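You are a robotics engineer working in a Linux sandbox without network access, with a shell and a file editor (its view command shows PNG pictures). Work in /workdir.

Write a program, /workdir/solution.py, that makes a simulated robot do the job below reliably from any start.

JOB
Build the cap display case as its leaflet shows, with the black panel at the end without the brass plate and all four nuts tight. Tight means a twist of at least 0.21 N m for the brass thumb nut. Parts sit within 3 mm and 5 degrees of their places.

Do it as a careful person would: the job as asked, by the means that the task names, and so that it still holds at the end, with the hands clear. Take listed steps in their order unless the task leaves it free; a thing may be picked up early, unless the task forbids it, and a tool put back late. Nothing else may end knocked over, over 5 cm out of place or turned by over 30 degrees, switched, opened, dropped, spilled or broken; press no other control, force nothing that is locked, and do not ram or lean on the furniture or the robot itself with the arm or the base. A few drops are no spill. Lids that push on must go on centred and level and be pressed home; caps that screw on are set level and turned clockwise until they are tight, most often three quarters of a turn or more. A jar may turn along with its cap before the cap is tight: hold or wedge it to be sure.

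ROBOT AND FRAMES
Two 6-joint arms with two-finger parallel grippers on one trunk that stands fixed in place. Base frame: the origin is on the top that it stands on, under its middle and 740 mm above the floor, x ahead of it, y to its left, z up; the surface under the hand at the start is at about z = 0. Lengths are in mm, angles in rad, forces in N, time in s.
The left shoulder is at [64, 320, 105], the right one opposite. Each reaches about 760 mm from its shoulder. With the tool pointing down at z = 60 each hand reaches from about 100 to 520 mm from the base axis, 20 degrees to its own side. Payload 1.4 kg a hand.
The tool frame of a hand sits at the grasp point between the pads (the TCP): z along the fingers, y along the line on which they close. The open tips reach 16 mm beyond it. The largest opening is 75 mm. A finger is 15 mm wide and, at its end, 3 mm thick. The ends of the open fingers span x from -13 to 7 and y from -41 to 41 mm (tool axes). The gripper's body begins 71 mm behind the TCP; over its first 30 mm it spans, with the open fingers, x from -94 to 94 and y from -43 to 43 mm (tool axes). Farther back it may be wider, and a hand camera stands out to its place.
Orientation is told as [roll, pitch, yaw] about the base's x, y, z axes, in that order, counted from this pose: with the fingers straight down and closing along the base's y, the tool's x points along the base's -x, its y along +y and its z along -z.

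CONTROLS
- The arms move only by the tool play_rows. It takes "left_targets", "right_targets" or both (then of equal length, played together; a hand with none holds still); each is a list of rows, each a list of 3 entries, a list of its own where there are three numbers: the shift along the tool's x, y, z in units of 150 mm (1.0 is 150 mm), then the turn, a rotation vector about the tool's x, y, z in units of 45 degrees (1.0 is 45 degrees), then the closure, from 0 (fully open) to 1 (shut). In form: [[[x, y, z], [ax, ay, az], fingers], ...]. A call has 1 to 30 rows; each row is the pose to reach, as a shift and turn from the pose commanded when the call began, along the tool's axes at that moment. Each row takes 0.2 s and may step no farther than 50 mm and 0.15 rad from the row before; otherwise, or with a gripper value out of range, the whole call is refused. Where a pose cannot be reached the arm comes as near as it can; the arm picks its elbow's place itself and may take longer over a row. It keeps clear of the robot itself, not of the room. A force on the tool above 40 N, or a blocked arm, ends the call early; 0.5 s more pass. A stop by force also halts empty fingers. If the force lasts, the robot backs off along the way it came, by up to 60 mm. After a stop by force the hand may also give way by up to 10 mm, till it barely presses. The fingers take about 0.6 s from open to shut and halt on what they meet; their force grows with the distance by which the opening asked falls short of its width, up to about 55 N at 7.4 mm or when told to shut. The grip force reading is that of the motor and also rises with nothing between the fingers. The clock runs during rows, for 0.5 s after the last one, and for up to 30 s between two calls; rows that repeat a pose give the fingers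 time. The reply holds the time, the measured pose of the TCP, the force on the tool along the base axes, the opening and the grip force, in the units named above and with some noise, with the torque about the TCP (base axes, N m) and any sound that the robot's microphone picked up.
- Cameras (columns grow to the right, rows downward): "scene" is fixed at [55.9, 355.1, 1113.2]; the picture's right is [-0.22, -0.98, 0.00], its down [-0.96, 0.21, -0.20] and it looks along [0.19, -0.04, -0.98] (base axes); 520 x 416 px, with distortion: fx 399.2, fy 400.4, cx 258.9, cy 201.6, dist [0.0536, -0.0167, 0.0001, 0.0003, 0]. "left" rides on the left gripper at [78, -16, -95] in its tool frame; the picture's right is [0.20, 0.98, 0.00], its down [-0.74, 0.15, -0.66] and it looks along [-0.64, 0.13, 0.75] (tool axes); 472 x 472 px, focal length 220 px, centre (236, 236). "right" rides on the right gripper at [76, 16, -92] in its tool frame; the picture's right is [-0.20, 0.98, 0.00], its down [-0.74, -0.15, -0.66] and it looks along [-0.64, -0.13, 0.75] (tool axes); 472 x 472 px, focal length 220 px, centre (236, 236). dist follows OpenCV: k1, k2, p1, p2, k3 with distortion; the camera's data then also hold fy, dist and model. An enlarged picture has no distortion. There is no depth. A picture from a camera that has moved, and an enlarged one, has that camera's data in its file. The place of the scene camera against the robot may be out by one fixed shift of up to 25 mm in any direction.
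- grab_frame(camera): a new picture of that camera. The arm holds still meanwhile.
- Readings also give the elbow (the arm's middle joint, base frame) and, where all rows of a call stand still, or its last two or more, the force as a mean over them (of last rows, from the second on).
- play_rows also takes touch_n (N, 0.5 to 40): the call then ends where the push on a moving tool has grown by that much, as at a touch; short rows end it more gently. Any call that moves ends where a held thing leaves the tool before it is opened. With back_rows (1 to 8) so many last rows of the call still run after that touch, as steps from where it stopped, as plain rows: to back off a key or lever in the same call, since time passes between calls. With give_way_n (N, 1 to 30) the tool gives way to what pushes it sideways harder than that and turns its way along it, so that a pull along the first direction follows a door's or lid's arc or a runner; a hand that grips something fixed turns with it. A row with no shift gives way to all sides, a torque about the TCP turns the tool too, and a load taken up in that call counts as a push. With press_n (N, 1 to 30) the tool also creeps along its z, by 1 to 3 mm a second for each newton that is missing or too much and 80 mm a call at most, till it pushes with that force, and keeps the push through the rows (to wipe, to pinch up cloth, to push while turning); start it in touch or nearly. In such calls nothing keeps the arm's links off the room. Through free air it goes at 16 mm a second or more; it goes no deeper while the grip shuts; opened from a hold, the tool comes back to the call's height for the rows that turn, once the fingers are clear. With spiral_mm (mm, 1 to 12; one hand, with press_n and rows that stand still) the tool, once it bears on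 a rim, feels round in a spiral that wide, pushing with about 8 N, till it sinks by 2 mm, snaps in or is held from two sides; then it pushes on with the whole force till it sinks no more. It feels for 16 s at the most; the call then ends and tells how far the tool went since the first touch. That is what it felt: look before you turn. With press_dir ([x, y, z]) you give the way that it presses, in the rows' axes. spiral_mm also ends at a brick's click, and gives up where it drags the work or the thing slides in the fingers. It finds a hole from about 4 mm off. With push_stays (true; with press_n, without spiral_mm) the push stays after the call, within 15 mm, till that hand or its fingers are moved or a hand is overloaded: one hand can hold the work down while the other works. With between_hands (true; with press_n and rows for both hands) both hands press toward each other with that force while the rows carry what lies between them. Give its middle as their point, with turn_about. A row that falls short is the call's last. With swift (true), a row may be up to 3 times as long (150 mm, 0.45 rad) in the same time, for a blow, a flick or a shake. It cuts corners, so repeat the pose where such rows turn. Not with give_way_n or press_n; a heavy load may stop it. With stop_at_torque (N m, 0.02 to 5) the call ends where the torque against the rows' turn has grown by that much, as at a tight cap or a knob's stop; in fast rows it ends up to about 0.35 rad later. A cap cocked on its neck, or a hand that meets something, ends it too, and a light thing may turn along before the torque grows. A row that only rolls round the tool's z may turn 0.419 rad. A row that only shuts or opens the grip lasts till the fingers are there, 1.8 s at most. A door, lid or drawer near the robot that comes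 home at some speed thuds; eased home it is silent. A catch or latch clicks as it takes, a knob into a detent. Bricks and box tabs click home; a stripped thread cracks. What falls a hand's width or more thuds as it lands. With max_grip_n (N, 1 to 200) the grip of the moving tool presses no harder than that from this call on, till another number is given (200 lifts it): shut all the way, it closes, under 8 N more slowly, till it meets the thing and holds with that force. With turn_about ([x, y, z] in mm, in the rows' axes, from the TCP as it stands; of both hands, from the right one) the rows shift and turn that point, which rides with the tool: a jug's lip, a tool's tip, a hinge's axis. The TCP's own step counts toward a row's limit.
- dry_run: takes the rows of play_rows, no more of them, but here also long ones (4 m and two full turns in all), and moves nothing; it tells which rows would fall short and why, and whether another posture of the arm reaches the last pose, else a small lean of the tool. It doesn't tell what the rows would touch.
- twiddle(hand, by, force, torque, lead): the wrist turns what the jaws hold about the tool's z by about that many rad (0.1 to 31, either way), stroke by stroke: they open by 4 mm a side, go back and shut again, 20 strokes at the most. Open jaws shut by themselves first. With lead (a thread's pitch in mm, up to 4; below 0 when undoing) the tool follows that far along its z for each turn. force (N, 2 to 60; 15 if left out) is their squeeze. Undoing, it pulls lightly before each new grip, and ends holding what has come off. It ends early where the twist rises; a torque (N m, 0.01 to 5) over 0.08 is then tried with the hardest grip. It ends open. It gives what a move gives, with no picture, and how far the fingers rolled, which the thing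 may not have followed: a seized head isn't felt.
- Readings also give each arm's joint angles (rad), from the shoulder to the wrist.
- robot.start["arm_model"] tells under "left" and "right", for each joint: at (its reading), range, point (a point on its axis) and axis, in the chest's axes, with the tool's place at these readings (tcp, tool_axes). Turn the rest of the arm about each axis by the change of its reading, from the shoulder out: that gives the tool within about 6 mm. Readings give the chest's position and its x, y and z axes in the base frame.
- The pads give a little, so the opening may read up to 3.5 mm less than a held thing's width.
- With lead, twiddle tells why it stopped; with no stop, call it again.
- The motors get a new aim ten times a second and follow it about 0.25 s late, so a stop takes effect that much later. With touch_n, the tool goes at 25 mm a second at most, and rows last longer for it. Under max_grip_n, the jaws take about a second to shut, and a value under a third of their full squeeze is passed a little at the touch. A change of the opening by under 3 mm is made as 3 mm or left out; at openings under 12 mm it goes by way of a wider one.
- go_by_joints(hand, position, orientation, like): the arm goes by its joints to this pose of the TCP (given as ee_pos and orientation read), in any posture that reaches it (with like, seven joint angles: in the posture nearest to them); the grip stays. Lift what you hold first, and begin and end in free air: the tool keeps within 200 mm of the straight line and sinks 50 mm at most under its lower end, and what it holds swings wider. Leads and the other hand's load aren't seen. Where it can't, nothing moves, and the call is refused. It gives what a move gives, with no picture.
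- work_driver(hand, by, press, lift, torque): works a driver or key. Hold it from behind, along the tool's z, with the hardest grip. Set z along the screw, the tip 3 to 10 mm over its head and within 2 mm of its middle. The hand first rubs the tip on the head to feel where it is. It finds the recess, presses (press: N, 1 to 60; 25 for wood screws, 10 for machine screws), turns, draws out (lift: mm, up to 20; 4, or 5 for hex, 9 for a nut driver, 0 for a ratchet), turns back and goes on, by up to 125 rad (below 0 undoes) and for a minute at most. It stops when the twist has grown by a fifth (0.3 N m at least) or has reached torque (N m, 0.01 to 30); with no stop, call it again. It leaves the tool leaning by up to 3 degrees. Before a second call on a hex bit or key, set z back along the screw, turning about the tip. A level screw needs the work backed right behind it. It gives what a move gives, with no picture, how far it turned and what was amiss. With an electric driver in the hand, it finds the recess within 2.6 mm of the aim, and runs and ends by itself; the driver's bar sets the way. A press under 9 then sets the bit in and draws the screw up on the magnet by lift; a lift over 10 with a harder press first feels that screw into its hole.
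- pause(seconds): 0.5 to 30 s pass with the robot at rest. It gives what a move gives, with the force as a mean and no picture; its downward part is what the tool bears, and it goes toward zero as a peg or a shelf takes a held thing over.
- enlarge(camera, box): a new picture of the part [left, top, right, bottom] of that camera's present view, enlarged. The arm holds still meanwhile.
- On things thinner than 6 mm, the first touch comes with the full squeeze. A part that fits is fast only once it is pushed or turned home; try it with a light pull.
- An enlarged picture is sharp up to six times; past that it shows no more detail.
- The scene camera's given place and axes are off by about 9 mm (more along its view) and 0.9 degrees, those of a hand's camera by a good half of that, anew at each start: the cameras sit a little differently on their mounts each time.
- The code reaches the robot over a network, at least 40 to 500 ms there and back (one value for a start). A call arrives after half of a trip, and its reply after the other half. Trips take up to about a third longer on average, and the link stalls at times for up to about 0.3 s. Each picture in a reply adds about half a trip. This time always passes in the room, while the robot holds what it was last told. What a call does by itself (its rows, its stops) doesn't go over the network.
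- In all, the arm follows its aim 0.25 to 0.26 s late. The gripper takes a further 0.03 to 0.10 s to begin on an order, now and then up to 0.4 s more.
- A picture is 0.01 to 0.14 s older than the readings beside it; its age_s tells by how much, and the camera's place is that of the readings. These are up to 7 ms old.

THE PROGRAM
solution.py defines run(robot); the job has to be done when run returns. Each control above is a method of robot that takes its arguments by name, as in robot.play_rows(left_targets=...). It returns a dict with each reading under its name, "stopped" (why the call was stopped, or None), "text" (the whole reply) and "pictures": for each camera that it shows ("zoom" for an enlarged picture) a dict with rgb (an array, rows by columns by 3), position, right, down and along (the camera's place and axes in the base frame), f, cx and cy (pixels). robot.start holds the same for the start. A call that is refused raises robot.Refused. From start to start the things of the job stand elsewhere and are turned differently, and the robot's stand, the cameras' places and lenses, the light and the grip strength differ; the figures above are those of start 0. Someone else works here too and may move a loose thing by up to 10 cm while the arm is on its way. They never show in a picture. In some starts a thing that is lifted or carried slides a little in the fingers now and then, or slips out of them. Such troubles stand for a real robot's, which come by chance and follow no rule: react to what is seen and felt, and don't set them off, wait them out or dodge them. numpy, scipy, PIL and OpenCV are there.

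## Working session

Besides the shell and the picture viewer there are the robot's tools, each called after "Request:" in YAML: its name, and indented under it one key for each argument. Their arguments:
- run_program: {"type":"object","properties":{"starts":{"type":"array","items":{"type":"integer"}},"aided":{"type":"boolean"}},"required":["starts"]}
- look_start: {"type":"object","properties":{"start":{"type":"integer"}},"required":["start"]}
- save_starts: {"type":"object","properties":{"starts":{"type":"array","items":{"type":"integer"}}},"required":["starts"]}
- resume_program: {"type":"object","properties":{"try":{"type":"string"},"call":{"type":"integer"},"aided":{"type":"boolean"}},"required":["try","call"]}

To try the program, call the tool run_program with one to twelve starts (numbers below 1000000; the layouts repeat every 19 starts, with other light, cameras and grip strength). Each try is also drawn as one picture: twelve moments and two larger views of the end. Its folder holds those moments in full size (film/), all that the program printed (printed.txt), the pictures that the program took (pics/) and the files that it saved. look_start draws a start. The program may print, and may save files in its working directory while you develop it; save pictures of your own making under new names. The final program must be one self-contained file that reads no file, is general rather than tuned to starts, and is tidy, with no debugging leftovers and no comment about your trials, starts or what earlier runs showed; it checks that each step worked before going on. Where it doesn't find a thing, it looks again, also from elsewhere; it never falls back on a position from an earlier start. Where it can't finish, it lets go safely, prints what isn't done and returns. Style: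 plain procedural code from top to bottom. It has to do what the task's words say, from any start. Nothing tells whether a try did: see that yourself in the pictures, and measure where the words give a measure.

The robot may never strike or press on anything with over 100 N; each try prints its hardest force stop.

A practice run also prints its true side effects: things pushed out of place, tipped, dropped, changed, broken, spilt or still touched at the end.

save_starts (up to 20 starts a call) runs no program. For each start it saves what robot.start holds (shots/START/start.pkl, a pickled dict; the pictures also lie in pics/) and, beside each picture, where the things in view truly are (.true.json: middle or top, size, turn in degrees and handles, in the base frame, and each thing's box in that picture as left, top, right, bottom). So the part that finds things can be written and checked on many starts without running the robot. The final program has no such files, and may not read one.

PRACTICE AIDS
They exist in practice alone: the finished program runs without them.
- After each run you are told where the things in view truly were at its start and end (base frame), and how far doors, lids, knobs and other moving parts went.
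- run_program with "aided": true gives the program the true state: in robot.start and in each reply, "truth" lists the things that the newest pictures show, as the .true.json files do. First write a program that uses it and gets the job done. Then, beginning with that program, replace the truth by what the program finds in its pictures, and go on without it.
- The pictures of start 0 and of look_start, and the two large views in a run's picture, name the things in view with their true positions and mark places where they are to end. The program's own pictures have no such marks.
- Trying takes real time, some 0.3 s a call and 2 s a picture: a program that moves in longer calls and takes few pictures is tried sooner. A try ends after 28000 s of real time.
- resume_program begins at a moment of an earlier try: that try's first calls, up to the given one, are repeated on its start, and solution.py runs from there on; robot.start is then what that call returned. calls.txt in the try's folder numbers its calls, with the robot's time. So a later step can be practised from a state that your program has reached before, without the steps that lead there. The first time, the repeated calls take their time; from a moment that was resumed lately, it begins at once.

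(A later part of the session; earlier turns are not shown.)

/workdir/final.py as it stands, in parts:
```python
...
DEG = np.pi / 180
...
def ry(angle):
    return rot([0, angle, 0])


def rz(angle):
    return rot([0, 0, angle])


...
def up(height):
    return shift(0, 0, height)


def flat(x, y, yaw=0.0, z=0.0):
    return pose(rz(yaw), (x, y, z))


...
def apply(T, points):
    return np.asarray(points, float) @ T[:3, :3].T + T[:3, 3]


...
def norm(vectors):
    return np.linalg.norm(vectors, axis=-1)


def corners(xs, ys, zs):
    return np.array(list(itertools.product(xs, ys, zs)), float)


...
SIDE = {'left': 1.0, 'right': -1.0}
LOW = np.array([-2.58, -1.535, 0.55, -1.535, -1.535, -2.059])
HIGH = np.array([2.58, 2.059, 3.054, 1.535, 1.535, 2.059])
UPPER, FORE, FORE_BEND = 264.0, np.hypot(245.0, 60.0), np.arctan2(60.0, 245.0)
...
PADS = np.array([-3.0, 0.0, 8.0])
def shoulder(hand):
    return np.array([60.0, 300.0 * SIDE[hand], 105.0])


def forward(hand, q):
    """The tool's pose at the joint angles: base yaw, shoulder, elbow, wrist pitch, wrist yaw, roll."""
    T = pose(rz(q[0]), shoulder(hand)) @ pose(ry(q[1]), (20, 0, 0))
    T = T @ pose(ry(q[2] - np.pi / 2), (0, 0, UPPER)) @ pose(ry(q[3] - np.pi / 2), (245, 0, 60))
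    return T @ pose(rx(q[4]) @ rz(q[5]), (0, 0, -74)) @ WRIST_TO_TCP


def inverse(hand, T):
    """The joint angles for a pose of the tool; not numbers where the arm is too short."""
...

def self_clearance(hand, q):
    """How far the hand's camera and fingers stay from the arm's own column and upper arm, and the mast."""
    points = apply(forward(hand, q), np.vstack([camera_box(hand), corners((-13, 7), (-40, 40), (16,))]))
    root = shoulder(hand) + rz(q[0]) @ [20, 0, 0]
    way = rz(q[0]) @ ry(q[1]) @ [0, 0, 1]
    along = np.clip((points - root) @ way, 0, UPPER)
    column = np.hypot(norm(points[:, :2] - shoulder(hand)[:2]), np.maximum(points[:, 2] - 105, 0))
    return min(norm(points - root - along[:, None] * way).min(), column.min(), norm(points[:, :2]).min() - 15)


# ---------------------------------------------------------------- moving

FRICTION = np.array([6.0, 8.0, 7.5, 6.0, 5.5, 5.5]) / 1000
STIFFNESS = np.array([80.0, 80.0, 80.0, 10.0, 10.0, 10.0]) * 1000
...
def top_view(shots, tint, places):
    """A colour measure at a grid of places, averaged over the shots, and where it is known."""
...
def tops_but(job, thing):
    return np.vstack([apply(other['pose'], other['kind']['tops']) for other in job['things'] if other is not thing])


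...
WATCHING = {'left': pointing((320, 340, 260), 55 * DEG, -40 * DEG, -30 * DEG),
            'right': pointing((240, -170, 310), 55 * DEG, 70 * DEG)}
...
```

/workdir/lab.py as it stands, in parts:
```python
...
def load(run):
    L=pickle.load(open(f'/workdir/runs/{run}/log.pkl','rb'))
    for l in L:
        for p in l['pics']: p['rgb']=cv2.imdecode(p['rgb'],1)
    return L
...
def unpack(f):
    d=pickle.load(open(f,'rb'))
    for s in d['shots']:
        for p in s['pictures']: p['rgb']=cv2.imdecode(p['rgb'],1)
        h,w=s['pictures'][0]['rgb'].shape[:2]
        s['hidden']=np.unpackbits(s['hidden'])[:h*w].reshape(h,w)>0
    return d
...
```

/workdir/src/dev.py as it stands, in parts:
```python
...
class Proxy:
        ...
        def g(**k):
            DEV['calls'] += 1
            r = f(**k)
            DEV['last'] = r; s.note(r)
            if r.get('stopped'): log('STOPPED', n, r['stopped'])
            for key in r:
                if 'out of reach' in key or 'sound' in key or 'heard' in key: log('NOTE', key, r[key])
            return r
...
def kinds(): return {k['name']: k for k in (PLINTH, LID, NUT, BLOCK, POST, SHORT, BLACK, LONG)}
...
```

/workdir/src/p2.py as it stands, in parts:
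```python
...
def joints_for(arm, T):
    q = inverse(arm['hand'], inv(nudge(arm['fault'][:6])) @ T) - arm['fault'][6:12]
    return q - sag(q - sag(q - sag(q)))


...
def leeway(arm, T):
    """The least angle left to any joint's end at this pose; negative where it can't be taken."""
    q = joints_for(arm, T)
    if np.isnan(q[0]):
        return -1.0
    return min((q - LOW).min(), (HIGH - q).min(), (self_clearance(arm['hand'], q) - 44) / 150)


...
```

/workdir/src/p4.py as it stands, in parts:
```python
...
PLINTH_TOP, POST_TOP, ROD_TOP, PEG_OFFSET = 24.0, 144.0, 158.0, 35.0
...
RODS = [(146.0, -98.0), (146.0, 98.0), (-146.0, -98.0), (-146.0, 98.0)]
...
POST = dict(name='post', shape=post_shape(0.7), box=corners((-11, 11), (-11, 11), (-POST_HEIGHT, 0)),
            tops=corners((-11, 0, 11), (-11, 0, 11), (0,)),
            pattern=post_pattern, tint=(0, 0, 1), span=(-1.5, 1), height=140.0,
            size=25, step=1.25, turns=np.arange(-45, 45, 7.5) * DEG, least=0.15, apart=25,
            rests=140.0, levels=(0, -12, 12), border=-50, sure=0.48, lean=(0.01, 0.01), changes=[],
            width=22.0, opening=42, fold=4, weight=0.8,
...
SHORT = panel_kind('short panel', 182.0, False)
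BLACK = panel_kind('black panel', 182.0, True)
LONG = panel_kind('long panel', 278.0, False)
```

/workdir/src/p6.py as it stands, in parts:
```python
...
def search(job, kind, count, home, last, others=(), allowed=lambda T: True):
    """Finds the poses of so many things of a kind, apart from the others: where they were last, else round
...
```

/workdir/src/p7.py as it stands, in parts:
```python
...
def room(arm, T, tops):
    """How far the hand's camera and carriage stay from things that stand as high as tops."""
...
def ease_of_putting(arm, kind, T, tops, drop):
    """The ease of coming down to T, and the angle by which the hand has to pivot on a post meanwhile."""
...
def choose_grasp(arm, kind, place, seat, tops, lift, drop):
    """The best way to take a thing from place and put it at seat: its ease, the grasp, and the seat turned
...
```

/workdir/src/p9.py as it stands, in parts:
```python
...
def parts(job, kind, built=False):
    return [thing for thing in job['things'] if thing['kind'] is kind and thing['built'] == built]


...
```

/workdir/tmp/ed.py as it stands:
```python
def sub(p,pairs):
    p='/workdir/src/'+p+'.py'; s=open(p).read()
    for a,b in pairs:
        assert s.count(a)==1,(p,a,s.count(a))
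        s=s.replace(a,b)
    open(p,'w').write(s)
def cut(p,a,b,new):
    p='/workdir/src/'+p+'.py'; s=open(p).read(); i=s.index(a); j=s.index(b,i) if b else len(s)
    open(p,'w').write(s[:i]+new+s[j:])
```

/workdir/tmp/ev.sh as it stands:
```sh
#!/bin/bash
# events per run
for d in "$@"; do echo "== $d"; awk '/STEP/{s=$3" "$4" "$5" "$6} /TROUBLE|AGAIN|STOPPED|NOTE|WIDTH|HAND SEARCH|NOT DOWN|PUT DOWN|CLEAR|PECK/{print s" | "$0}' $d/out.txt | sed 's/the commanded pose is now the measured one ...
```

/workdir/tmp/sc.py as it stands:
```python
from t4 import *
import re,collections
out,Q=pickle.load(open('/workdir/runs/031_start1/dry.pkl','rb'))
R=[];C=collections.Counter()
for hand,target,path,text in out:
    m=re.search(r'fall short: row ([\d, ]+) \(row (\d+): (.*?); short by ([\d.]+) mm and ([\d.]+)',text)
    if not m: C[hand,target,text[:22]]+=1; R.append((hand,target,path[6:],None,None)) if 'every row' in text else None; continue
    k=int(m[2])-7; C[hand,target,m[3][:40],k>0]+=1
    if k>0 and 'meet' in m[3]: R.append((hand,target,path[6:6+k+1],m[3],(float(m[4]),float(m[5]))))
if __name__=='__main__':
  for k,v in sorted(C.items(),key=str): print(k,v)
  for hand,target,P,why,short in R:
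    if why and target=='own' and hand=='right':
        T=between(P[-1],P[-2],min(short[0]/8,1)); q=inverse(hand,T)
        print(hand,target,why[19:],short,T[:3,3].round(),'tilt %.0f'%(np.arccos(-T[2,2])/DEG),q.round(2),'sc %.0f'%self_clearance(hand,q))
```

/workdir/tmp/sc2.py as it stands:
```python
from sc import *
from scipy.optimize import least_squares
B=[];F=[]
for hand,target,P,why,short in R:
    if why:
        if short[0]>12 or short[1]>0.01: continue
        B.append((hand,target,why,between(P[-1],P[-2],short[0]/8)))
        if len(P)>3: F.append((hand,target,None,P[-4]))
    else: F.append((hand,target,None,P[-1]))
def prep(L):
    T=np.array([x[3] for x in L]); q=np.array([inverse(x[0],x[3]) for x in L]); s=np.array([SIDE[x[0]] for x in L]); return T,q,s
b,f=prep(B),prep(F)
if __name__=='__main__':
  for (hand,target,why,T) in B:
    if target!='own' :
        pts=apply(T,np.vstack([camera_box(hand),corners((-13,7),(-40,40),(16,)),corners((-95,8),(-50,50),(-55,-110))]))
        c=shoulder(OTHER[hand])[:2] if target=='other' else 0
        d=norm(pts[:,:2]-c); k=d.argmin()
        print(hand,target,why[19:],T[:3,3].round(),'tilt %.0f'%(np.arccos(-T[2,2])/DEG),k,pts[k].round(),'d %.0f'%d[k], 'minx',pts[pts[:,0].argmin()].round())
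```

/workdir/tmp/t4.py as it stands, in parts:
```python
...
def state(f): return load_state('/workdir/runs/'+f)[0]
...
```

```bash
cd /workdir/tmp; python3 - <<'EOF'
from ed import *
cut('p1','def self_clearance',None,'''def self_clearance(hand, q):
    """How far the hand stays from its own upper arm, the other arm's column, the mast and the stand's foot."""
    outline = np.vstack([[(88, -17 * SIDE[hand], -112), (45, -10 * SIDE[hand], -118)],
                         corners((-85, 0), (-56, 0, 56), (-60,)), corners((-3,), (-37, 37), (10, -25))])
    points = apply(forward(hand, q), outline)
    root, way = shoulder(hand) + rz(q[0]) @ [20, 0, 0], rz(q[0]) @ ry(q[1]) @ [0, 0, 1]
    upper_arm = norm(points - root - np.clip((points - root) @ way, 0, UPPER)[:, None] * way) - 61
    column, mast = norm(points[:, :2] - shoulder(hand)[:2] * [1, -1]) - 76, norm(points[:, :2] - [25, 0]) - 42
    foot = norm(np.maximum(abs(points) - [110, 416, 70], 0)) - 2
    return np.min([upper_arm, column, mast, foot])


''')
sub('p2',[("""    return min((q - LOW).min(), (HIGH - q).min(), (self_clearance(arm['hand'], q) - 44) / 150)""",
"""    true = q + arm['fault'][6:12]
    ends = np.min([q - LOW, HIGH - q, true - LOW - 0.02, HIGH - 0.02 - true])
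    return min(ends, self_clearance(arm['hand'], q) / 150)""")])
EOF
cat > sc6.py <<'EOF'
from sc2 import *
for nm,L in ('contact',B),('free',F):
  for t in 'own','other','mast':
    print(nm,t,np.percentile([self_clearance(h,inverse(h,T)) for h,tt,_,T in L if tt==t],[0,5,25,50,75,95,99,100]).round())
EOF
python3 sc6.py
cat > t5.py <<'EOF'
from t4 import *
import sys
for f in ['027_start3','027_start6','027_start7','027_start9','027_start10','029_start28','029_start33','029_start23','029_start36','029_start35']:
    job=state(f+'/state6.pkl'); arm=job['left']; t0=time.time()
    print(f[4:],'watch',[round(float(leeway(job[h],WATCHING[h])),2) for h in SIDE],end=' ')
    out=[]
    for k in (0,3,1,2):
        seat=job['case']['pose']@flat(*RODS[k],0,POST_TOP)
        res=[(choose_grasp(arm,POST,t['pose'],seat,tops_but(job,t),70,150),t) for t in parts(job,POST)]
        (w,g,s),t=max(res,key=lambda r:r[0][0])
        e=ease_of_putting(arm,POST,s@g,tops_but(job,t),150)
        gaps=[gap for gap in range(14,33,2) if leeway(arm,up(142+gap+4)@s@g)>0.01]
        out.append('%.2f/t%.0f/z%.0f/p%.0f/g%s'%(w,np.arccos(-g[2,2])/DEG,apply(g,PADS)[2],e[1]/DEG,gaps[-1:]))
        t['pose']=s; t['built']=True
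    for kind,seat in (SHORT,flat(-146,0,np.pi/2)),(BLACK,flat(146,0,np.pi/2)),(LONG,flat(0,-98)),(LONG,flat(0,98)):
        seat=job['case']['pose']@up(143)@seat
        res=[(choose_grasp(arm,kind,t['pose'],seat,tops_but(job,t),130,128),t) for t in parts(job,kind)]
        (w,g,s),t=max(res,key=lambda r:r[0][0])
        gaps=[gap for gap in range(14,33,2) if leeway(arm,up(120+gap+4)@s@g)>0.01]
        out.append('%.2f/t%.0f/x%.0f/z%.0f/g%s'%(w,np.arccos(-g[2,2])/DEG,*apply(g,PADS)[[0,2]],gaps[-1:]))
        if kind is BLACK: qq=joints_for(arm,up(128)@s@g).round(2),joints_for(arm,s@g).round(2),room(arm,s@g,tops_but(job,t)).round()
        t['pose']=s; t['built']=True
    print(*out,'\n     ',*qq)
EOF
python3 t5.py
```

```text
contact own [-10.  -4.  -2.  -1.   1.   5.   7.   8.]
contact other [-33. -19.  -9.  -4.  -2.  -1.   2.   9.]
contact mast [-35. -30. -18. -13.  -2.  -2.   3.   6.]
free own [-11.  -2.   6.  12.  18.  51.  81. 101.]
free other [-19.  -9.  -2.  -1.   9.  27.  49.  51.]
free mast [-42. -28. -10.  -2.  -2.   1.   6.   6.]
start3 watch [0.2, 0.12] 0.21/t54/z-32/p0/g[26] 0.04/t36/z-44/p24/g[20] 0.31/t39/z-44/p0/g[32] 0.17/t33/z-20/p0/g[32] 0.20/t36/x-20/z-16/g[32] 0.08/t48/x0/z-16/g[20] 0.07/t52/x40/z-26/g[32] 0.18/t36/x40/z-26/g[32] 
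      [-0.21  0.38  0.94  1.41 -0.75 -0.98] [-0.21  0.27  1.62  0.85 -0.75 -0.98] 13.0
start6 watch [0.21, 0.12] 0.14/t54/z-32/p0/g[26] 0.03/t36/z-44/p24/g[18] 0.15/t36/z-20/p0/g[32] 0.18/t33/z-20/p0/g[32] 0.21/t36/x-20/z-16/g[32] 0.08/t48/x0/z-16/g[20] 0.07/t52/x40/z-26/g[32] 0.18/t36/x40/z-26/g[32] 
      [-0.19  0.38  0.94  1.41 -0.72 -1.  ] [-0.2   0.27  1.62  0.84 -0.72 -1.  ] 13.0
start7 watch [0.19, 0.01] 0.30/t54/z-44/p0/g[32] 0.04/t36/z-44/p24/g[] 0.31/t39/z-44/p0/g[32] 0.30/t36/z-32/p0/g[32] 0.16/t32/x0/z-16/g[32] 0.07/t48/x0/z-16/g[18] 0.07/t56/x40/z-16/g[32] 0.17/t36/x40/z-26/g[32] 
      [-0.2   0.38  0.95  1.43 -0.79 -0.98] [-0.2   0.28  1.61  0.87 -0.79 -0.98] 13.0
start9 watch [0.22, 0.13] 0.30/t54/z-44/p0/g[32] 0.04/t45/z-44/p24/g[14] 0.31/t45/z-44/p0/g[32] 0.28/t42/z-44/p0/g[32] 0.22/t36/x-20/z-26/g[32] 0.06/t52/x0/z-16/g[24] 0.09/t48/x40/z-26/g[28] 0.18/t36/x40/z-26/g[32] 
      [-0.17  0.38  0.96  1.32 -0.84 -1.06] [-0.17  0.28  1.62  0.76 -0.83 -1.05] 12.0
start10 watch [0.18, 0.09] 0.26/t54/z-32/p0/g[26] 0.01/t45/z-44/p32/g[26] 0.31/t39/z-44/p0/g[32] 0.24/t45/z-32/p0/g[32] 0.14/t32/x-20/z-26/g[32] 0.06/t52/x0/z-16/g[28] 0.08/t52/x40/z-26/g[32] 0.16/t36/x40/z-26/g[32] 
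      [-0.17  0.34  1.04  1.38 -0.85 -1.01] [-0.17  0.26  1.67  0.83 -0.85 -1.01] 12.0
start28 watch [0.22, 0.13] 0.30/t54/z-44/p0/g[32] 0.04/t45/z-44/p24/g[14] 0.31/t39/z-44/p0/g[32] 0.28/t42/z-44/p0/g[32] 0.22/t36/x-20/z-26/g[32] 0.06/t52/x0/z-16/g[24] 0.09/t48/x40/z-26/g[26] 0.18/t36/x40/z-26/g[32] 
      [-0.16  0.38  0.96  1.32 -0.83 -1.06] [-0.16  0.28  1.62  0.76 -0.83 -1.05] 12.0
start33 watch [0.2, 0.13] 0.15/t54/z-44/p0/g[32] 0.07/t42/z-44/p24/g[26] 0.31/t39/z-44/p0/g[32] 0.26/t48/z-44/p0/g[32] 0.17/t32/x-20/z-26/g[32] 0.06/t52/x0/z-16/g[30] 0.09/t48/x40/z-26/g[22] 0.18/t36/x40/z-26/g[32] 
      [-0.17  0.36  1.    1.31 -0.81 -1.02] [-0.17  0.26  1.64  0.76 -0.81 -1.02] 12.0
start23 watch [0.16, 0.09] 0.30/t54/z-44/p0/g[32] 0.01/t45/z-44/p32/g[20] 0.31/t42/z-44/p0/g[32] 0.23/t54/z-32/p0/g[32] 0.15/t36/x-20/z-16/g[32] 0.06/t52/x0/z-16/g[26] 0.07/t52/x40/z-26/g[32] 0.14/t40/x40/z-16/g[32] 
      [-0.18  0.36  1.03  1.39 -0.83 -0.97] [-0.18  0.28  1.65  0.85 -0.83 -0.97] 12.0
start36 watch [0.21, 0.12] 0.30/t54/z-44/p0/g[32] 0.07/t42/z-44/p24/g[24] 0.31/t39/z-44/p0/g[32] 0.30/t39/z-44/p0/g[32] 0.23/t36/x-20/z-26/g[32] 0.06/t52/x0/z-16/g[30] 0.08/t48/x40/z-26/g[22] 0.18/t36/x40/z-26/g[32] 
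      [-0.18  0.36  0.99  1.32 -0.8  -1.02] [-0.18  0.27  1.64  0.76 -0.79 -1.02] 12.0
start35 watch [0.21, 0.11] 0.30/t54/z-44/p0/g[32] 0.06/t39/z-44/p24/g[16] 0.31/t39/z-44/p0/g[32] 0.30/t39/z-44/p0/g[32] 0.11/t28/x0/z-26/g[32] 0.02/t44/x0/z-26/g[] 0.08/t48/x40/z-26/g[22] 0.18/t36/x40/z-26/g[32] 
      [-0.21  0.43  0.87  1.45 -0.68 -1.04] [-0.22  0.3   1.57  0.87 -0.68 -1.04] 12.0
```

```bash
cd /workdir; grep -n "STEP 1[6-9]" runs/029_start19/out.txt; awk '/STEP 16/{f=1} f' runs/029_start19/out.txt | grep -v "case_\|twist" | cut -c1-220 | head -70; grep -h -A2 captive runs/02[79]_*/out.txt | grep -c captive; grep -h -B1 captive runs/02[79]_*/out.txt | grep lower | cut -c1-100 | awk '{print $3}' | sort -n | tr '\n' ' '
```

```text
372:[1319] STEP 16 nut 1
[1319] STEP 16 nut 1
[1319] stroke [ 40.   -15.24  21.42 -88.58]
[1324] hover nut [366.8  65.  147.2] d [-0. -0. -0.] [-1.3 -0.4 -0. ] yaw -43.0 lean [-0.  0.] agree 0.94 
[1327] gripped 26.7 [ 0.21 -0.03  0.06  0.14 -0.41  1.2 ]
[1328] lifted [ 0.28 -1.26  0.44] [-1.9  0.3 -1.6] 26.7
[1335] held nut [460.6  32.3 188.7] d [ 0.1 -0.4 -0.1] [-0.9 -0.6  0.2] yaw -0.0 lean [ 0.1 -0.3] agree 0.77 
[1340] held nut [460.7  31.6 164.4] d [ 0.  -0.1 -0. ] [-0.8  0.2 -0.6] yaw -0.0 lean [ 0.2 -0.1] agree 0.84 
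[1343] lower 13.6 [[-0.0, 0.2, 13.6]] [ 0.8 -0.4  0.4] 26.7
[1344] lower 6.8 [[1.4, -0.1, 6.8]] [ 2.1 -3.   1.9] 26.7
[1347] captive 1.9576508652988056 [[ 1.58  0.84  6.9 ]
 [ 0.79 -0.92  6.6 ]
 [ 1.14  0.08  6.69]]
[1352] WIDTH 14.3
[1352] TROUBLE the nut is not in the fingers
[1353] NOTE heard thud
[1369] locate plinth [299.7  99.    0.4] d [0.1 0.1 0.1] [ 0.1 -0.2  0.4] yaw 11.8 lean [ 0.1 -0.1] agree 0.71 
[1381] locate nut [249.6  41.8 148.3] d [-0.  -0.  -2.1] [-0.7 -0.1  1. ] yaw 7.6 lean [-0.  0.] agree 0.85 
[1392] locate nut [229.2 134.4 147.7] d [-0.  0. -2.] [-1.8  1.1  0.5] yaw 9.8 lean [0. 0.] agree 0.90 
[1401] locate nut [462.1  32.5 145.9] d [-0.  -0.  -0.1] [-0.5 -0.4 -1.3] yaw 0.0 lean [-0.  0.] agree 0.42 
[1410] locate nut [346.4 158.6 148.1] d [ 0.   0.  -3.2] [-1.8  1.2  0.9] yaw 23.5 lean [0. 0.] agree 0.88 
[1419] locate nut [462.8  32.8   0.1] d [-0.  -0.  -0.1] [ 0.2 -0.2  0.1] yaw 0.0 lean [-0.  0.] agree 0.41 
[1429] locate nut [464.1  30.3 148.1] d [-0.  0.  0.] [ 1.5 -2.7  0.9] yaw 0.1 lean [0. 0.] agree 0.44 
[1440] locate nut [466.5  35.1  25.9] d [ 0.  -0.   3.5] [3.9 2.2 1.9] yaw 3.6 lean [-0. -0.] agree 0.44 
[1454] locate nut [395.6 141.1   1.6] d [-0.  -0.  -0.1] [-1.   0.2  1.6] yaw -0.0 lean [-0.  0.] agree 0.39 
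[1464] locate nut [346.   69.1   0.5] d [ 0.  0. -0.] [-0.6  0.2  0.5] yaw 0.1 lean [ 0. -0.] agree 0.23 
[1479] locate nut [386.8 144.3  26.7] d [ 0.   0.  -0.1] [-1.9 -0.6  2.7] yaw 0.0 lean [ 0. -0.] agree 0.33 
[1488] locate nut [341.7  73.   22. ] d [-0.  0. -0.] [ 1.1  0.1 -2. ] yaw 0.1 lean [0. 0.] agree 0.24 
[1505] locate nut [396.  138.8   1.6] d [-0.  0. -0.] [ 0.  -1.2  1.6] yaw -0.0 lean [0. 0.] agree 0.34 
[1515] locate nut [345.6  67.2  -0.4] d [-0. -0.  0.] [-0.4 -0.8 -0.4] yaw 0.0 lean [-0.  0.] agree 0.19 
[1525] locate nut [282.9   8.7   0.1] d [ 0.   0.  -1.4] [-1.1  2.7  0.1] yaw -1.4 lean [ 0. -0.] agree 0.33 
[1535] locate nut [ 289.9 -416.1   -0.9] d [-0. -0.  0.] [-0.1 -0.1 -0.9] yaw 0.0 lean [-0.  0.] agree 0.34 
[1544] locate nut [259.8 112.    0.2] d [ 0. -0.  0.] [-0.2 -0.   0.2] yaw 0.0 lean [-0. -0.] agree 0.23 
[1553] locate nut [ 310.6 -419.     3.8] d [-0.  -0.   0.2] [-3.4 -3.   3.8] yaw 0.2 lean [-0.  0.] agree 0.28 
[1563] locate nut [ 318.7 -440.2    3.7] d [-0.  0. -0.] [-1.3 -0.2  3.7] yaw -0.0 lean [0. 0.] agree 0.21 
[1572] locate nut [ 290.1 -437.8   -0.1] d [ 0. -0.  0.] [ 2.1  2.2 -0.1] yaw 0.0 lean [-0. -0.] agree 0.27 
[1572] HAND SEARCH nut 8 [332.62 592.62 -97.06 162.94   0.     0.  ]
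[1589] HAND SEARCH nut 8 [332.62 592.62 -97.06 162.94   0.   147.2 ]
[1606] HAND SEARCH nut 8 [332.62 592.62 -97.06 162.94   0.    24.  ]
[1622] HAND SEARCH nut 8 [  60  660 -440  140    0    0]
[1647] locate nut [ 289.5 -414.     2.7] d [-0.  0.  0.] [-2.5  0.   2.7] yaw 0.0 lean [0. 0.] agree 0.34 
[1657] locate nut [ 311.9 -416.4    1.1] d [ 0.  -0.   0.1] [-4.1 -0.4  1.1] yaw 0.1 lean [-0. -0.] agree 0.27 
[1666] locate nut [ 291.  -442.7    0.2] d [ 0. -0. -0.] [ 1.  -2.7  0.2] yaw -0.0 lean [-0. -0.] agree 0.21 
[1675] locate nut [ 325.  -441.1   -0.3] d [0. 0. 0.] [ 1.  -1.1 -0.3] yaw 0.0 lean [ 0. -0.] agree 0.21 
[1675] HAND SEARCH nut 14 [332.62 592.62 -97.06 162.94   0.     0.  ]
[1703] HAND SEARCH nut 14 [332.62 592.62 -97.06 162.94   0.   147.2 ]
[1731] HAND SEARCH nut 14 [332.62 592.62 -97.06 162.94   0.    24.  ]
[1761] HAND SEARCH nut 14 [  60  660 -440  140    0    0]
[1799] locate nut [ 293.9 -416.9   -0.6] d [-0.  -0.   0.1] [ 1.9 -2.9 -0.6] yaw 0.1 lean [-0.  0.] agree 0.30 
[1808] locate nut [ 315.8 -414.4   -3.2] d [-0.   0.   0.1] [-0.2 -0.4 -3.2] yaw 0.1 lean [0. 0.] agree 0.21 
[1817] locate nut [ 290.7 -438.8    1.8] d [ 0.  -0.  -0.4] [-1.3  1.2  1.8] yaw -0.4 lean [-0. -0.] agree 0.25 
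[1826] locate nut [ 323.4 -436.8    0.4] d [ 0.  0. -0.] [-0.6  1.2  0.4] yaw -0.0 lean [ 0. -0.] agree 0.24 
[1826] TROUBLE the nut is not to be seen
[1839] locate plinth [299.6  99.1   0.4] d [0.3 0.1 0.2] [-0.1  0.   0.4] yaw 12.0 lean [ 0.1 -0.3] agree 0.65 
[1850] locate nut [249.4  41.7 148.7] d [-0.  -0.  -4.3] [-1.  -0.1  1.3] yaw 5.6 lean [-0. -0.] agree 0.79 
[1859] locate nut [229.1 133.7 148.4] d [-0.  -0.  -3.3] [-1.8  0.5  1.2] yaw 8.7 lean [-0.  0.] agree 0.90 
[1869] locate nut [463.   33.2 147.3] d [0.  0.  0.1] [ 0.3 -0.3  0.1] yaw 0.4 lean [ 0. -0.] agree 0.37 
[1878] locate nut [346.1 158.3 148.3] d [ 0.   0.  -3.7] [-2.1  0.9  1.1] yaw 23.3 lean [ 0. -0.] agree 0.93 
[1888] locate nut [463.6  35.5  -1.7] d [-0. -0. -0.] [ 0.8  2.  -1.7] yaw 0.2 lean [-0.  0.] agree 0.41 
[1898] locate nut [463.3  31.3 147.3] d [-0.   0.   0.5] [ 0.5 -2.1  0.1] yaw 0.8 lean [0. 0.] agree 0.37 
[1907] locate nut [466.8  33.7  23.7] d [0.  0.  0.1] [ 4.1  0.2 -0.3] yaw 0.3 lean [ 0. -0.] agree 0.41 
[1921] locate nut [395.4 142.5   0.4] d [-0.   0.   0.1] [0.7 1.  0.4] yaw 0.4 lean [0. 0.] agree 0.38 
[1932] locate nut [346.9  69.5   0.5] d [ 0.  0. -0.] [ 0.2 -0.   0.5] yaw 0.3 lean [ 0. -0.] agree 0.21 
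[1946] locate nut [388.6 141.2  29.6] d [-0.  0. -0.] [-0.1 -2.3  5.6] yaw 0.2 lean [0. 0.] agree 0.26 
[1956] locate nut [341.   73.3  24.5] d [ 0.  0. -0.] [ 0.2 -0.2  0.5] yaw 0.3 lean [ 0. -0.] agree 0.17 
[1973] locate nut [395.6 139.    2.2] d [-0.  -0.   0.3] [-0.4 -1.   2.2] yaw 0.3 lean [-0.  0.] agree 0.36 
[1984] locate nut [345.8  68.   -0.6] d [ 0. -0.  0.] [-0.2  0.  -0.6] yaw 0.0 lean [-0. -0.] agree 0.28 
[1994] locate nut [283.6   7.   -0.4] d [ 0.   0.  -0.1] [-0.4  1.  -0.4] yaw -0.1 lean [ 0. -0.] agree 0.33 
[2004] locate nut [ 290.8 -416.2   -1.4] d [-0. -0. -0.] [ 0.8 -0.2 -1.4] yaw -0.0 lean [-0.  0.] agree 0.31 
[2014] locate nut [259.9 114.6   2.6] d [-0.  0. -0.] [-0.1  2.6  2.6] yaw -0.0 lean [0. 0.] agree 0.22 
[2024] locate nut [ 310.2 -415.6    2.1] d [-0.  -0.   0.1] [-3.8  0.4  2.1] yaw 0.1 lean [-0.  0.] agree 0.27 
48
4.3 4.5 5.0 5.0 5.2 5.2 5.3 5.3 5.4 5.4 5.5 5.5 5.6 5.7 5.8 5.8 5.8 5.9 5.9 5.9 6.0 6.0 6.0 6.0 6.1 6.1 6.2 6.2 6.2 6.2 6.3 6.3 6.3 6.3 6.4 6.4 6.4 6.4 6.5 6.5 6.6 6.7 6.7 6.7 6.7 6.8 7.2 8.6 
```

```bash
cd /workdir/tmp; python3 - <<'EOF'
import pickle,numpy as np
R=pickle.load(open('ds2.pkl','rb'))
for k in sorted({r[1] for r in R}):
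    t=[(round(r[3],2),round(float(r[5]),2)) for r in R if r[1]==k and np.hypot(*r[2][:2])<8]
    f=[(round(r[3],2),round(float(r[5]),2)) for r in R if r[1]==k and np.hypot(*r[2][:2])>=8]
    fmt=lambda L:' '.join('%.2f/%.2f'%x for x in L)
    print(k,len(t),len(f)); print('  true low agree',fmt(sorted(t)[:8])); print('  true low score',fmt(sorted(t,key=lambda x:x[1])[:5])); print('  false high agree',fmt(sorted(f)[::-1][:12])); print('  false high score',fmt(sorted(f,key=lambda x:-x[1])[:5]))
EOF
cd ..; for t in hover confirm; do for k in plinth "cap block" post "short panel" "black panel" "long panel" lid nut; do echo -n "$t $k: "; grep -h "\] $t $k " runs/02[79]_*/out.txt | sed 's/.*agree //' | awk '{print $1}' | sort -n | head -12 | tr '\n' ' '; echo; done; done; grep -n "plinth \[\|drag\|haul\|TROUBLE" runs/029_start23/out.txt | grep -v "case_\|hover" | sed -n 2,40p | cut -c1-170
```

```text
black panel 21 0
  true low agree 0.58/0.56 0.68/0.06 0.68/0.38 0.69/0.38 0.69/0.70 0.72/0.26 0.72/0.44 0.72/0.49
  true low score 0.68/0.06 0.82/0.24 0.72/0.26 0.79/0.36 0.68/0.38
  false high agree 
  false high score 
cap block 26 21
  true low agree 0.39/0.15 0.52/0.18 0.53/0.12 0.55/0.13 0.57/0.15 0.59/0.11 0.59/0.11 0.60/0.19
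  true low score 0.71/0.10 0.59/0.11 0.59/0.11 0.53/0.12 0.71/0.13
  false high agree 0.32/0.14 0.31/0.13 0.30/0.14 0.25/0.15 0.25/0.15 0.25/0.13 0.24/0.07 0.23/0.13 0.22/0.13 0.21/0.17 0.21/0.09 0.21/0.06
  false high score 0.10/0.22 0.21/0.17 0.25/0.15 0.25/0.15 0.30/0.14
lid 23 12
  true low agree 0.50/0.53 0.55/0.48 0.57/0.49 0.60/0.69 0.63/0.56 0.63/0.57 0.66/0.67 0.69/0.70
  true low score 0.55/0.48 0.57/0.49 0.50/0.53 0.63/0.56 0.63/0.57
  false high agree 0.48/0.43 0.45/0.38 0.40/0.38 0.40/0.27 0.39/0.36 0.36/0.37 0.33/0.38 0.31/0.31 0.29/0.26 0.29/0.18 0.28/0.40 0.24/0.11
  false high score 0.48/0.43 0.28/0.40 0.40/0.38 0.45/0.38 0.33/0.38
long panel 43 49
  true low agree 0.64/0.34 0.68/0.35 0.68/0.41 0.69/0.53 0.70/0.59 0.72/0.39 0.72/0.52 0.72/0.53
  true low score 0.82/0.16 0.78/0.27 0.87/0.31 0.64/0.34 0.68/0.35
  false high agree 0.67/0.27 0.65/0.16 0.61/0.16 0.60/0.49 0.60/0.14 0.60/0.13 0.60/0.08 0.57/0.09 0.56/0.10 0.56/0.08 0.56/0.07 0.54/0.00
  false high score 0.60/0.49 0.67/0.27 0.46/0.25 0.30/0.21 0.65/0.16
nut 81 16
  true low agree 0.52/0.72 0.56/0.68 0.56/0.74 0.60/0.74 0.61/0.70 0.62/0.55 0.63/0.76 0.66/0.47
  true low score 0.85/0.45 0.66/0.47 0.85/0.48 0.68/0.54 0.62/0.55
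  false high agree 0.32/0.51 0.31/0.03 0.27/0.52 0.26/0.53 0.25/0.19 0.25/0.09 0.23/0.48 0.23/0.18 0.22/0.09 0.20/0.24 0.17/0.16 0.11/0.04
  false high score 0.26/0.53 0.27/0.52 0.32/0.51 0.23/0.48 0.20/0.24
post 98 100
  true low agree 0.41/-0.16 0.45/-0.05 0.51/-0.11 0.57/0.54 0.62/0.60 0.62/0.71 0.62/1.23 0.64/1.28
  true low score 0.41/-0.16 0.51/-0.11 0.45/-0.05 0.66/0.52 0.57/0.54
  false high agree 0.55/0.38 0.48/-0.01 0.43/0.10 0.41/0.05 0.40/0.30 0.40/0.02 0.40/-0.04 0.39/-0.01 0.39/-0.04 0.39/-0.08 0.38/0.10 0.37/0.12
  false high score 0.55/0.38 0.40/0.30 0.36/0.28 0.37/0.12 0.43/0.10
short panel 20 51
  true low agree 0.56/-0.10 0.62/0.80 0.63/0.56 0.73/0.59 0.73/0.63 0.77/0.40 0.78/0.69 0.79/0.84
  true low score 0.56/-0.10 0.77/0.40 0.81/0.48 0.82/0.55 0.63/0.56
  false high agree 0.71/0.08 0.63/0.43 0.61/-0.06 0.59/0.21 0.59/0.14 0.58/0.01 0.57/0.12 0.54/0.00 0.53/0.07 0.52/-0.02 0.51/-0.14 0.48/0.03
  false high score 0.63/0.43 0.59/0.21 0.43/0.20 0.59/0.14 0.57/0.12
hover plinth: 0.42 0.78 0.79 0.82 0.83 0.83 0.84 0.84 0.85 0.86 0.86 0.86 
hover cap block: 0.25 0.35 0.38 0.39 0.45 0.45 0.48 0.49 0.49 0.50 0.53 0.55 
hover post: 0.13 0.46 0.50 0.54 0.54 0.55 0.56 0.56 0.57 0.58 0.58 0.58 
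hover short panel: 0.79 0.80 0.82 0.84 0.85 0.90 0.93 0.94 0.95 0.95 0.95 0.96 
hover black panel: 0.38 0.43 0.76 0.77 0.77 0.79 0.83 0.83 0.84 0.85 0.85 0.85 
hover long panel: 0.60 0.62 0.68 0.81 0.85 0.85 0.85 0.86 0.87 0.87 0.88 0.88 
hover lid: 0.44 0.68 0.81 0.82 0.84 0.84 0.84 0.85 0.85 0.85 0.86 0.86 
hover nut: 0.00 0.04 0.07 0.13 0.20 0.27 0.62 0.71 0.73 0.77 0.78 0.78 
confirm plinth: 
confirm cap block: 0.51 0.55 0.57 0.58 0.60 0.62 0.63 0.63 0.64 0.64 0.64 0.66 
confirm post: 0.45 0.62 0.62 0.62 0.65 0.65 0.67 0.68 0.68 0.69 0.69 0.70 
confirm short panel: 0.67 0.68 0.73 0.73 0.74 0.76 0.78 0.79 0.81 0.82 0.85 0.91 
confirm black panel: 0.67 0.67 0.69 0.70 0.76 0.76 0.77 0.81 0.82 0.82 0.83 0.84 
confirm long panel: 0.35 0.53 0.78 0.79 0.79 0.82 0.84 0.85 0.88 0.89 0.89 0.89 
confirm lid: 0.86 0.89 0.92 0.92 0.92 0.92 0.93 0.93 0.93 0.93 0.93 0.93 
confirm nut: 0.88 0.89 0.90 0.90 0.90 0.91 0.91 0.92 0.92 0.92 0.92 0.92 
39:[410] TROUBLE the arm was stopped in row 14 (right hand): the held thing left the tool; the commanded pose is now the measured one
71:[584] plinth [  0.     0.   -15.88  64.65 156.19   0.  ] [ -44.73 -145.92] 15.960094206585794
72:[585] drag (35.0, 0, 35) [ -44.73 -145.92] tilt 0.0 0.2386376141360418 0.22688351679708374
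75:[625] locate plinth [288.  130.2   0.1] d [-0.2 -0.1  3.4] [5.2 1.9 0.1] yaw -15.3 lean [-0.   0.2] agree 0.38 
76:[638] locate plinth [286.8 124.7  -1.1] d [-0.1  0.1  4.5] [ 5.8 -3.7 -1.1] yaw -14.2 lean [0.1 0. ] agree 0.43 
77:[653] locate plinth [284.8 128.8   0.3] d [0.2 0.1 0.2] [0.1 0.8 0.3] yaw -12.4 lean [ 0.  -0.2] agree 0.60 
78:[653] plinth [  0.     0.   -25.32  -9.08  32.68   0.  ] [-7.76  5.32] 25.44801433475084
79:[653] drag (-146.0, -98.0, 118) [ 59.68 -93.91] tilt 19.999999999999993 0.1712151712669614 0.15293218133153985
82:[687] locate plinth [315.4  85.8  -1.3] d [-0.2  0.  -3.8] [ 6.4 -8.6 -1.3] yaw 6.2 lean [-0.   0.2] agree 0.69 
83:[687] plinth [  0.     0.    -6.76  11.06 -16.06   0.  ] [-22.28  21.43] 6.792731515224994
84:[687] drag (35.0, 0, 35) [-22.28  21.43] tilt 0.0 0.21198959404003337 0.2495066792501257
87:[720] locate plinth [299.4 104.4  -1.6] d [-0.   0.2 -1. ] [ 3.6 -2.9 -1.6] yaw 8.0 lean [0.2 0.1] agree 0.65 
88:[720] plinth [ 0.    0.   -4.98 -0.34  5.66  0.  ] [-4.31  0.58] 5.0090595049864
89:[720] drag (-146.0, -98.0, 118) [ 12.35 -16.42] tilt 20.000000000000032 0.19498012353589966 0.1780357325125277
92:[750] locate plinth [303.9  96.7  -1.2] d [-0.1 -0.  -1.5] [ 3.5 -1.2 -1.2] yaw 10.6 lean [-0.   0.1] agree 0.75 
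93:[750] plinth [ 0.    0.   -2.39  2.32 -2.92  0.  ] [-5.82  5.14] 2.399800238070524
94:[750] drag (-146.0, -98.0, 118) [ 2.35 -2.82] tilt 20.000000000000032 0.19605133454392165 0.1925646068554634
97:[778] locate plinth [304.2  96.5  -2. ] d [-0.2 -0.1 -0.5] [ 2.6  0.9 -2. ] yaw 10.7 lean [-0.2  0.2] agree 0.64 
98:[778] plinth [ 0.    0.   -2.33  2.58 -3.16  0.  ] [-6.05  5.25] 2.340161285258105
99:[778] drag (-146.0, -98.0, 118) [ 1.92 -2.51] tilt 19.999999999999993 0.18312399259038958 0.18008128792098987
102:[807] locate plinth [303.1  96.5  -1. ] d [-0.1  0.2 -0.6] [ 1.  -0.8 -1. ] yaw 10.7 lean [0.2 0.2] agree 0.63 
103:[807] plinth [ 0.    0.   -2.33  1.43 -2.95  0.  ] [-4.88  5.29] 2.337157790566266
104:[807] drag (-146.0, -98.0, 118) [ 3.08 -2.46] tilt 30.000000000000004 0.18819790287783045 0.18321098987801343
107:[837] locate plinth [304.1  95.6   0. ] d [ 0.  -0.1  0. ] [2.  0.7 0. ] yaw 11.2 lean [-0.1 -0.1] agree 0.64 
108:[837] plinth [ 0.    0.   -1.77  2.26 -4.02  0.  ] [-5.27  5.48] 1.7788573527367968
109:[837] drag (-146.0, -98.0, 118) [ 0.82 -0.39] tilt 19.999999999999993 0.16730726577583477 0.166222139102705
112:[865] locate plinth [304.2  95.4   0.7] d [ 0.1 -0.2  0.2] [1.2 1.6 0.7] yaw 11.2 lean [-0.2 -0.1] agree 0.65 
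113:[865] TROUBLE the plinth does not come to a place where the arm reaches all of it
114:[878] locate plinth [302.9  95.6   0.5] d [ 0.2 -0.3  0.2] [-1.2  0.5  0.5] yaw 11.4 lean [-0.2 -0.3] agree 0.57 
115:[878] plinth [ 0.    0.   -1.63  1.14 -3.71  0.  ] [-3.94  5.27] 1.6398207669477354
405:[1524] locate plinth [303.9  96.7   1.1] d [ 0.1  0.2 -0.3] [1.2 0.9 1.1] yaw 11.0 lean [ 0.3 -0.1] agree 0.44 
406:[1536] locate plinth [303.5  96.5   0.9] d [ 0.3  0.1 -0.4] [0.7 0.8 0.9] yaw 11.0 lean [ 0.2 -0.3] agree 0.52 
578:[1941] TROUBLE the nut is not in the fingers
579:[1958] locate plinth [305.2  96.9  -0.1] d [0.2 0.1 0.2] [ 1.8  0.  -0.1] yaw 11.2 lean [ 0.1 -0.2] agree 0.47 
```

```bash
cd /workdir/tmp; cat > lb6.py <<'EOF'
from t4 import *
import re,collections
K=kinds()
def showing(shots,kind,T):
    step=kind['step']; half=int(kind['size']/step)
    u,v=np.mgrid[-half:half+1,-half:half+1]*step
    places=apply(T,np.dstack([u,v,0*u+kind['height']-kind['rests']]))
    view,known=top_view(shots,kind['tint'],places)
    if not known.any(): return 0
    view=np.clip(view-np.median(view[known]),*kind['span'])*known
    return min((k*view).sum() for k in kind['pattern'](u,v))
out=collections.defaultdict(list)
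for d in sorted(glob.glob('/workdir/runs/02[79]_*')):
    txt=open(d+'/out.txt').read(); m=re.search(r'\[(\d+)\] STEP 2 ',txt); end=int(m[1]) if m else 1e9
    for f in sorted(glob.glob(d+'/k*_locate_*')+glob.glob(d+'/k*_confirm_[sbl][holo][oan]*')):
        n=int(f.split('/k')[1][:4])
        if n<=end: continue
        m=re.search(r'\[%d\] (locate|confirm) .*agree ([\d.]+)'%n,txt)
        if not m or float(m[2])<0.4: continue
        x=unpack(f); out[m[1],x['kind']].append((round(float(showing(x['shots'],K[x['kind']],x['T'])),2),float(m[2]),int(x['T'][2,3])))
for k,v in out.items(): print(k,len(v),' '.join('%.2f/%.2f/z%d'%x for x in sorted(v)[:14]),'median',sorted(v)[len(v)//2])
EOF
python3 lb6.py
```

```text
Traceback (most recent call last):
  File "/workdir/tmp/lb6.py", line 20, in <module>
    x=unpack(f); out[m[1],x['kind']].append((round(float(showing(x['shots'],K[x['kind']],x['T'])),2),float(m[2]),int(x['T'][2,3])))
                                                                            ~^^^^^^^^^^^
KeyError: 'plinth with posts'
```

```bash
cd /workdir/tmp; sed -i "s/K\[x\['kind'\]\]/K.get(x['kind'],PLINTH)/" lb6.py; python3 lb6.py
```

```text
('locate', 'lid') 41 0.29/0.53/z-1 0.38/0.74/z144 0.41/0.45/z0 0.47/0.64/z0 0.57/0.64/z0 0.59/0.52/z-3 0.61/0.52/z0 0.63/0.65/z0 0.65/0.59/z0 0.65/0.62/z0 0.65/0.67/z-1 0.65/0.69/z0 0.66/0.82/z0 0.69/0.74/z0 median (0.75, 0.81, 0)
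('locate', 'nut') 99 -0.06/0.41/z0 -0.05/0.44/z25 -0.04/0.41/z23 -0.03/0.41/z-1 -0.03/0.42/z145 -0.01/0.44/z148 0.44/0.78/z-1 0.52/0.95/z0 0.53/0.66/z2 0.57/0.73/z0 0.58/0.90/z0 0.60/0.92/z0 0.61/0.71/z0 0.61/0.87/z0 median (0.73, 0.98, 147)
('locate', 'plinth') 116 0.02/0.59/z1 0.02/0.68/z0 0.02/0.70/z0 0.03/0.44/z1 0.03/0.47/z0 0.03/0.52/z0 0.03/0.71/z0 0.04/0.65/z0 0.04/0.70/z0 0.05/0.57/z1 0.07/0.41/z1 0.07/0.68/z0 0.07/0.71/z0 0.07/0.74/z0 median (0.09, 0.67, 0)
('confirm', 'short panel') 16 0.24/0.73/z142 0.27/0.68/z144 0.27/0.92/z142 0.28/0.76/z143 0.32/0.93/z143 0.40/0.78/z143 0.45/0.93/z142 0.46/0.81/z142 0.47/0.73/z143 0.48/0.74/z144 0.48/0.91/z142 0.49/0.67/z144 0.51/0.79/z142 0.52/0.82/z142 median (0.47, 0.73, 143)
('confirm', 'black panel') 14 -0.43/0.67/z142 -0.32/0.70/z142 -0.28/0.67/z143 -0.18/0.77/z142 -0.11/0.69/z143 0.01/0.82/z143 0.03/0.76/z143 0.03/0.86/z143 0.05/0.82/z143 0.08/0.81/z143 0.10/0.86/z143 0.17/0.76/z143 0.22/0.84/z143 0.32/0.83/z142 median (0.03, 0.86, 143)
('confirm', 'long panel') 27 -0.29/0.53/z143 -0.01/0.89/z144 0.00/0.78/z143 0.00/0.79/z143 -0.00/0.79/z144 0.00/0.84/z144 0.08/0.93/z143 0.09/0.85/z144 0.12/0.93/z144 0.12/0.95/z143 0.14/0.82/z143 0.14/0.89/z143 0.14/0.89/z144 0.14/0.92/z143 median (0.14, 0.92, 143)
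('locate', 'long panel') 23 -0.18/0.54/z151 -0.13/0.45/z142 -0.12/0.41/z143 -0.09/0.43/z155 0.03/0.47/z127 0.20/0.53/z127 0.21/0.73/z128 0.23/0.80/z127 0.28/0.56/z127 0.28/0.86/z127 0.29/0.65/z143 0.29/0.81/z126 0.37/0.84/z126 0.38/0.72/z126 median (0.29, 0.81, 126)
('locate', 'plinth with posts') 3 0.07/0.74/z0 0.07/0.75/z0 0.07/0.75/z0 median (0.07, 0.75, 0)
('locate', 'cap block') 1 0.18/0.64/z0 median (0.18, 0.64, 0)
('locate', 'case') 5 0.01/0.74/z0 0.04/0.51/z0 0.04/0.53/z0 0.04/0.54/z1 0.05/0.66/z0 median (0.04, 0.53, 0)
('locate', 'post') 37 -0.25/0.43/z144 -0.16/0.40/z139 -0.14/0.43/z130 -0.06/0.41/z138 -0.06/0.50/z140 -0.05/0.41/z140 -0.04/0.45/z129 -0.02/0.42/z140 -0.02/0.45/z140 -0.01/0.45/z140 0.00/0.40/z139 0.00/0.43/z140 -0.00/0.45/z138 0.01/0.45/z141 median (0.22, 0.43, 140)
('locate', 'black panel') 30 -0.34/0.57/z127 -0.17/0.40/z143 -0.16/0.48/z142 -0.15/0.42/z144 -0.14/0.41/z143 -0.09/0.45/z143 -0.08/0.41/z145 -0.08/0.52/z146 -0.07/0.41/z143 -0.06/0.45/z141 -0.04/0.46/z143 -0.04/0.59/z136 -0.02/0.40/z143 -0.02/0.48/z124 median (-0.01, 0.46, 143)
```

```bash
cd /workdir; for d in runs/02[5-9]_*; do tmp/ev.sh $d | grep "==\|left the tool\|not in the fingers\|thud" | cut -c1-130 | grep -v STOPPED; done 2>/dev/null | grep -B1 -v "^==" | grep -v "^--"
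```

```text
== runs/027_start1
2 gathering the nuts | [473] TROUBLE the nut is not in the fingers
2 gathering the nuts | [711] TROUBLE the nut is not in the fingers
== runs/027_start11
5 the cap block | [718] TROUBLE the cap block is not in the fingers
== runs/027_start7
16 a nut  | [1913] NOTE heard thud
16 a nut  | [1932] TROUBLE the nut is not in the fingers
16 a nut  | [1978] TROUBLE the nut is not in the fingers
16 a nut  | [2024] TROUBLE the nut is not in the fingers
16 a nut  | [2070] TROUBLE the nut is not in the fingers
== runs/027_start8
2 gathering the nuts | [429] NOTE heard thud
2 gathering the nuts | [430] AGAIN the arm was stopped in row 5 (right hand): the held thing left the tool; 
2 gathering the nuts | [430] TROUBLE the arm was stopped in row 5 (right hand): the held thing left the tool; 
7 a post  | [790] NOTE heard thud
7 a post  | [791] AGAIN the arm was stopped in row 19 (left hand): the held thing left the tool; 
7 a post  | [791] TROUBLE the arm was stopped in row 19 (left hand): the held thing left the tool; 
== runs/028_start8
8 post 3  | [884] AGAIN the arm was stopped in row 6 (left hand): the held thing left the tool; 
8 post 3  | [884] TROUBLE the arm was stopped in row 6 (left hand): the held thing left the tool; 
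18 nut 3  | [1685] AGAIN the arm was stopped in row 7 (left hand): the held thing left the tool; 
18 nut 3  | [1685] TROUBLE the arm was stopped in row 7 (left hand): the held thing left the tool; 
== runs/029_start19
16 nut 1  | [1352] TROUBLE the nut is not in the fingers
16 nut 1  | [1353] NOTE heard thud
== runs/029_start23
2 gathering the nuts | [409] NOTE heard thud
2 gathering the nuts | [410] AGAIN the arm was stopped in row 14 (right hand): the held thing left the tool; 
2 gathering the nuts | [410] TROUBLE the arm was stopped in row 14 (right hand): the held thing left the tool; 
18 nut 3  | [1941] TROUBLE the nut is not in the fingers
== runs/029_start28
2 gathering the nuts | [489] TROUBLE the arm was stopped in row 6 (right hand): the held thing left the tool; 
2 gathering the nuts | [600] TROUBLE the arm was stopped in row 7 (right hand): the held thing left the tool; 
== runs/029_start29
7 post 2  | [1144] NOTE heard thud
7 post 2  | [1145] AGAIN the arm was stopped in row 30 (left hand): the held thing left the tool; 
7 post 2  | [1145] TROUBLE the arm was stopped in row 30 (left hand): the held thing left the tool; 
== runs/029_start33
2 gathering the nuts | [616] AGAIN the arm was stopped in row 8 (right hand): the held thing left the tool; 
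2 gathering the nuts | [616] TROUBLE the arm was stopped in row 8 (right hand): the held thing left the tool; 
2 gathering the nuts | [741] TROUBLE the arm was stopped in row 7 (right hand): the held thing left the tool; 
2 gathering the nuts | [830] NOTE heard thud
2 gathering the nuts | [831] AGAIN the arm was stopped in row 12 (right hand): the held thing left the tool; 
2 gathering the nuts | [831] TROUBLE the arm was stopped in row 12 (right hand): the held thing left the tool; 
7 post 2  | [1241] TROUBLE the post is not in the fingers
7 post 2  | [1303] TROUBLE the post is not in the fingers
7 post 2  | [1428] TROUBLE the post is not in the fingers
```

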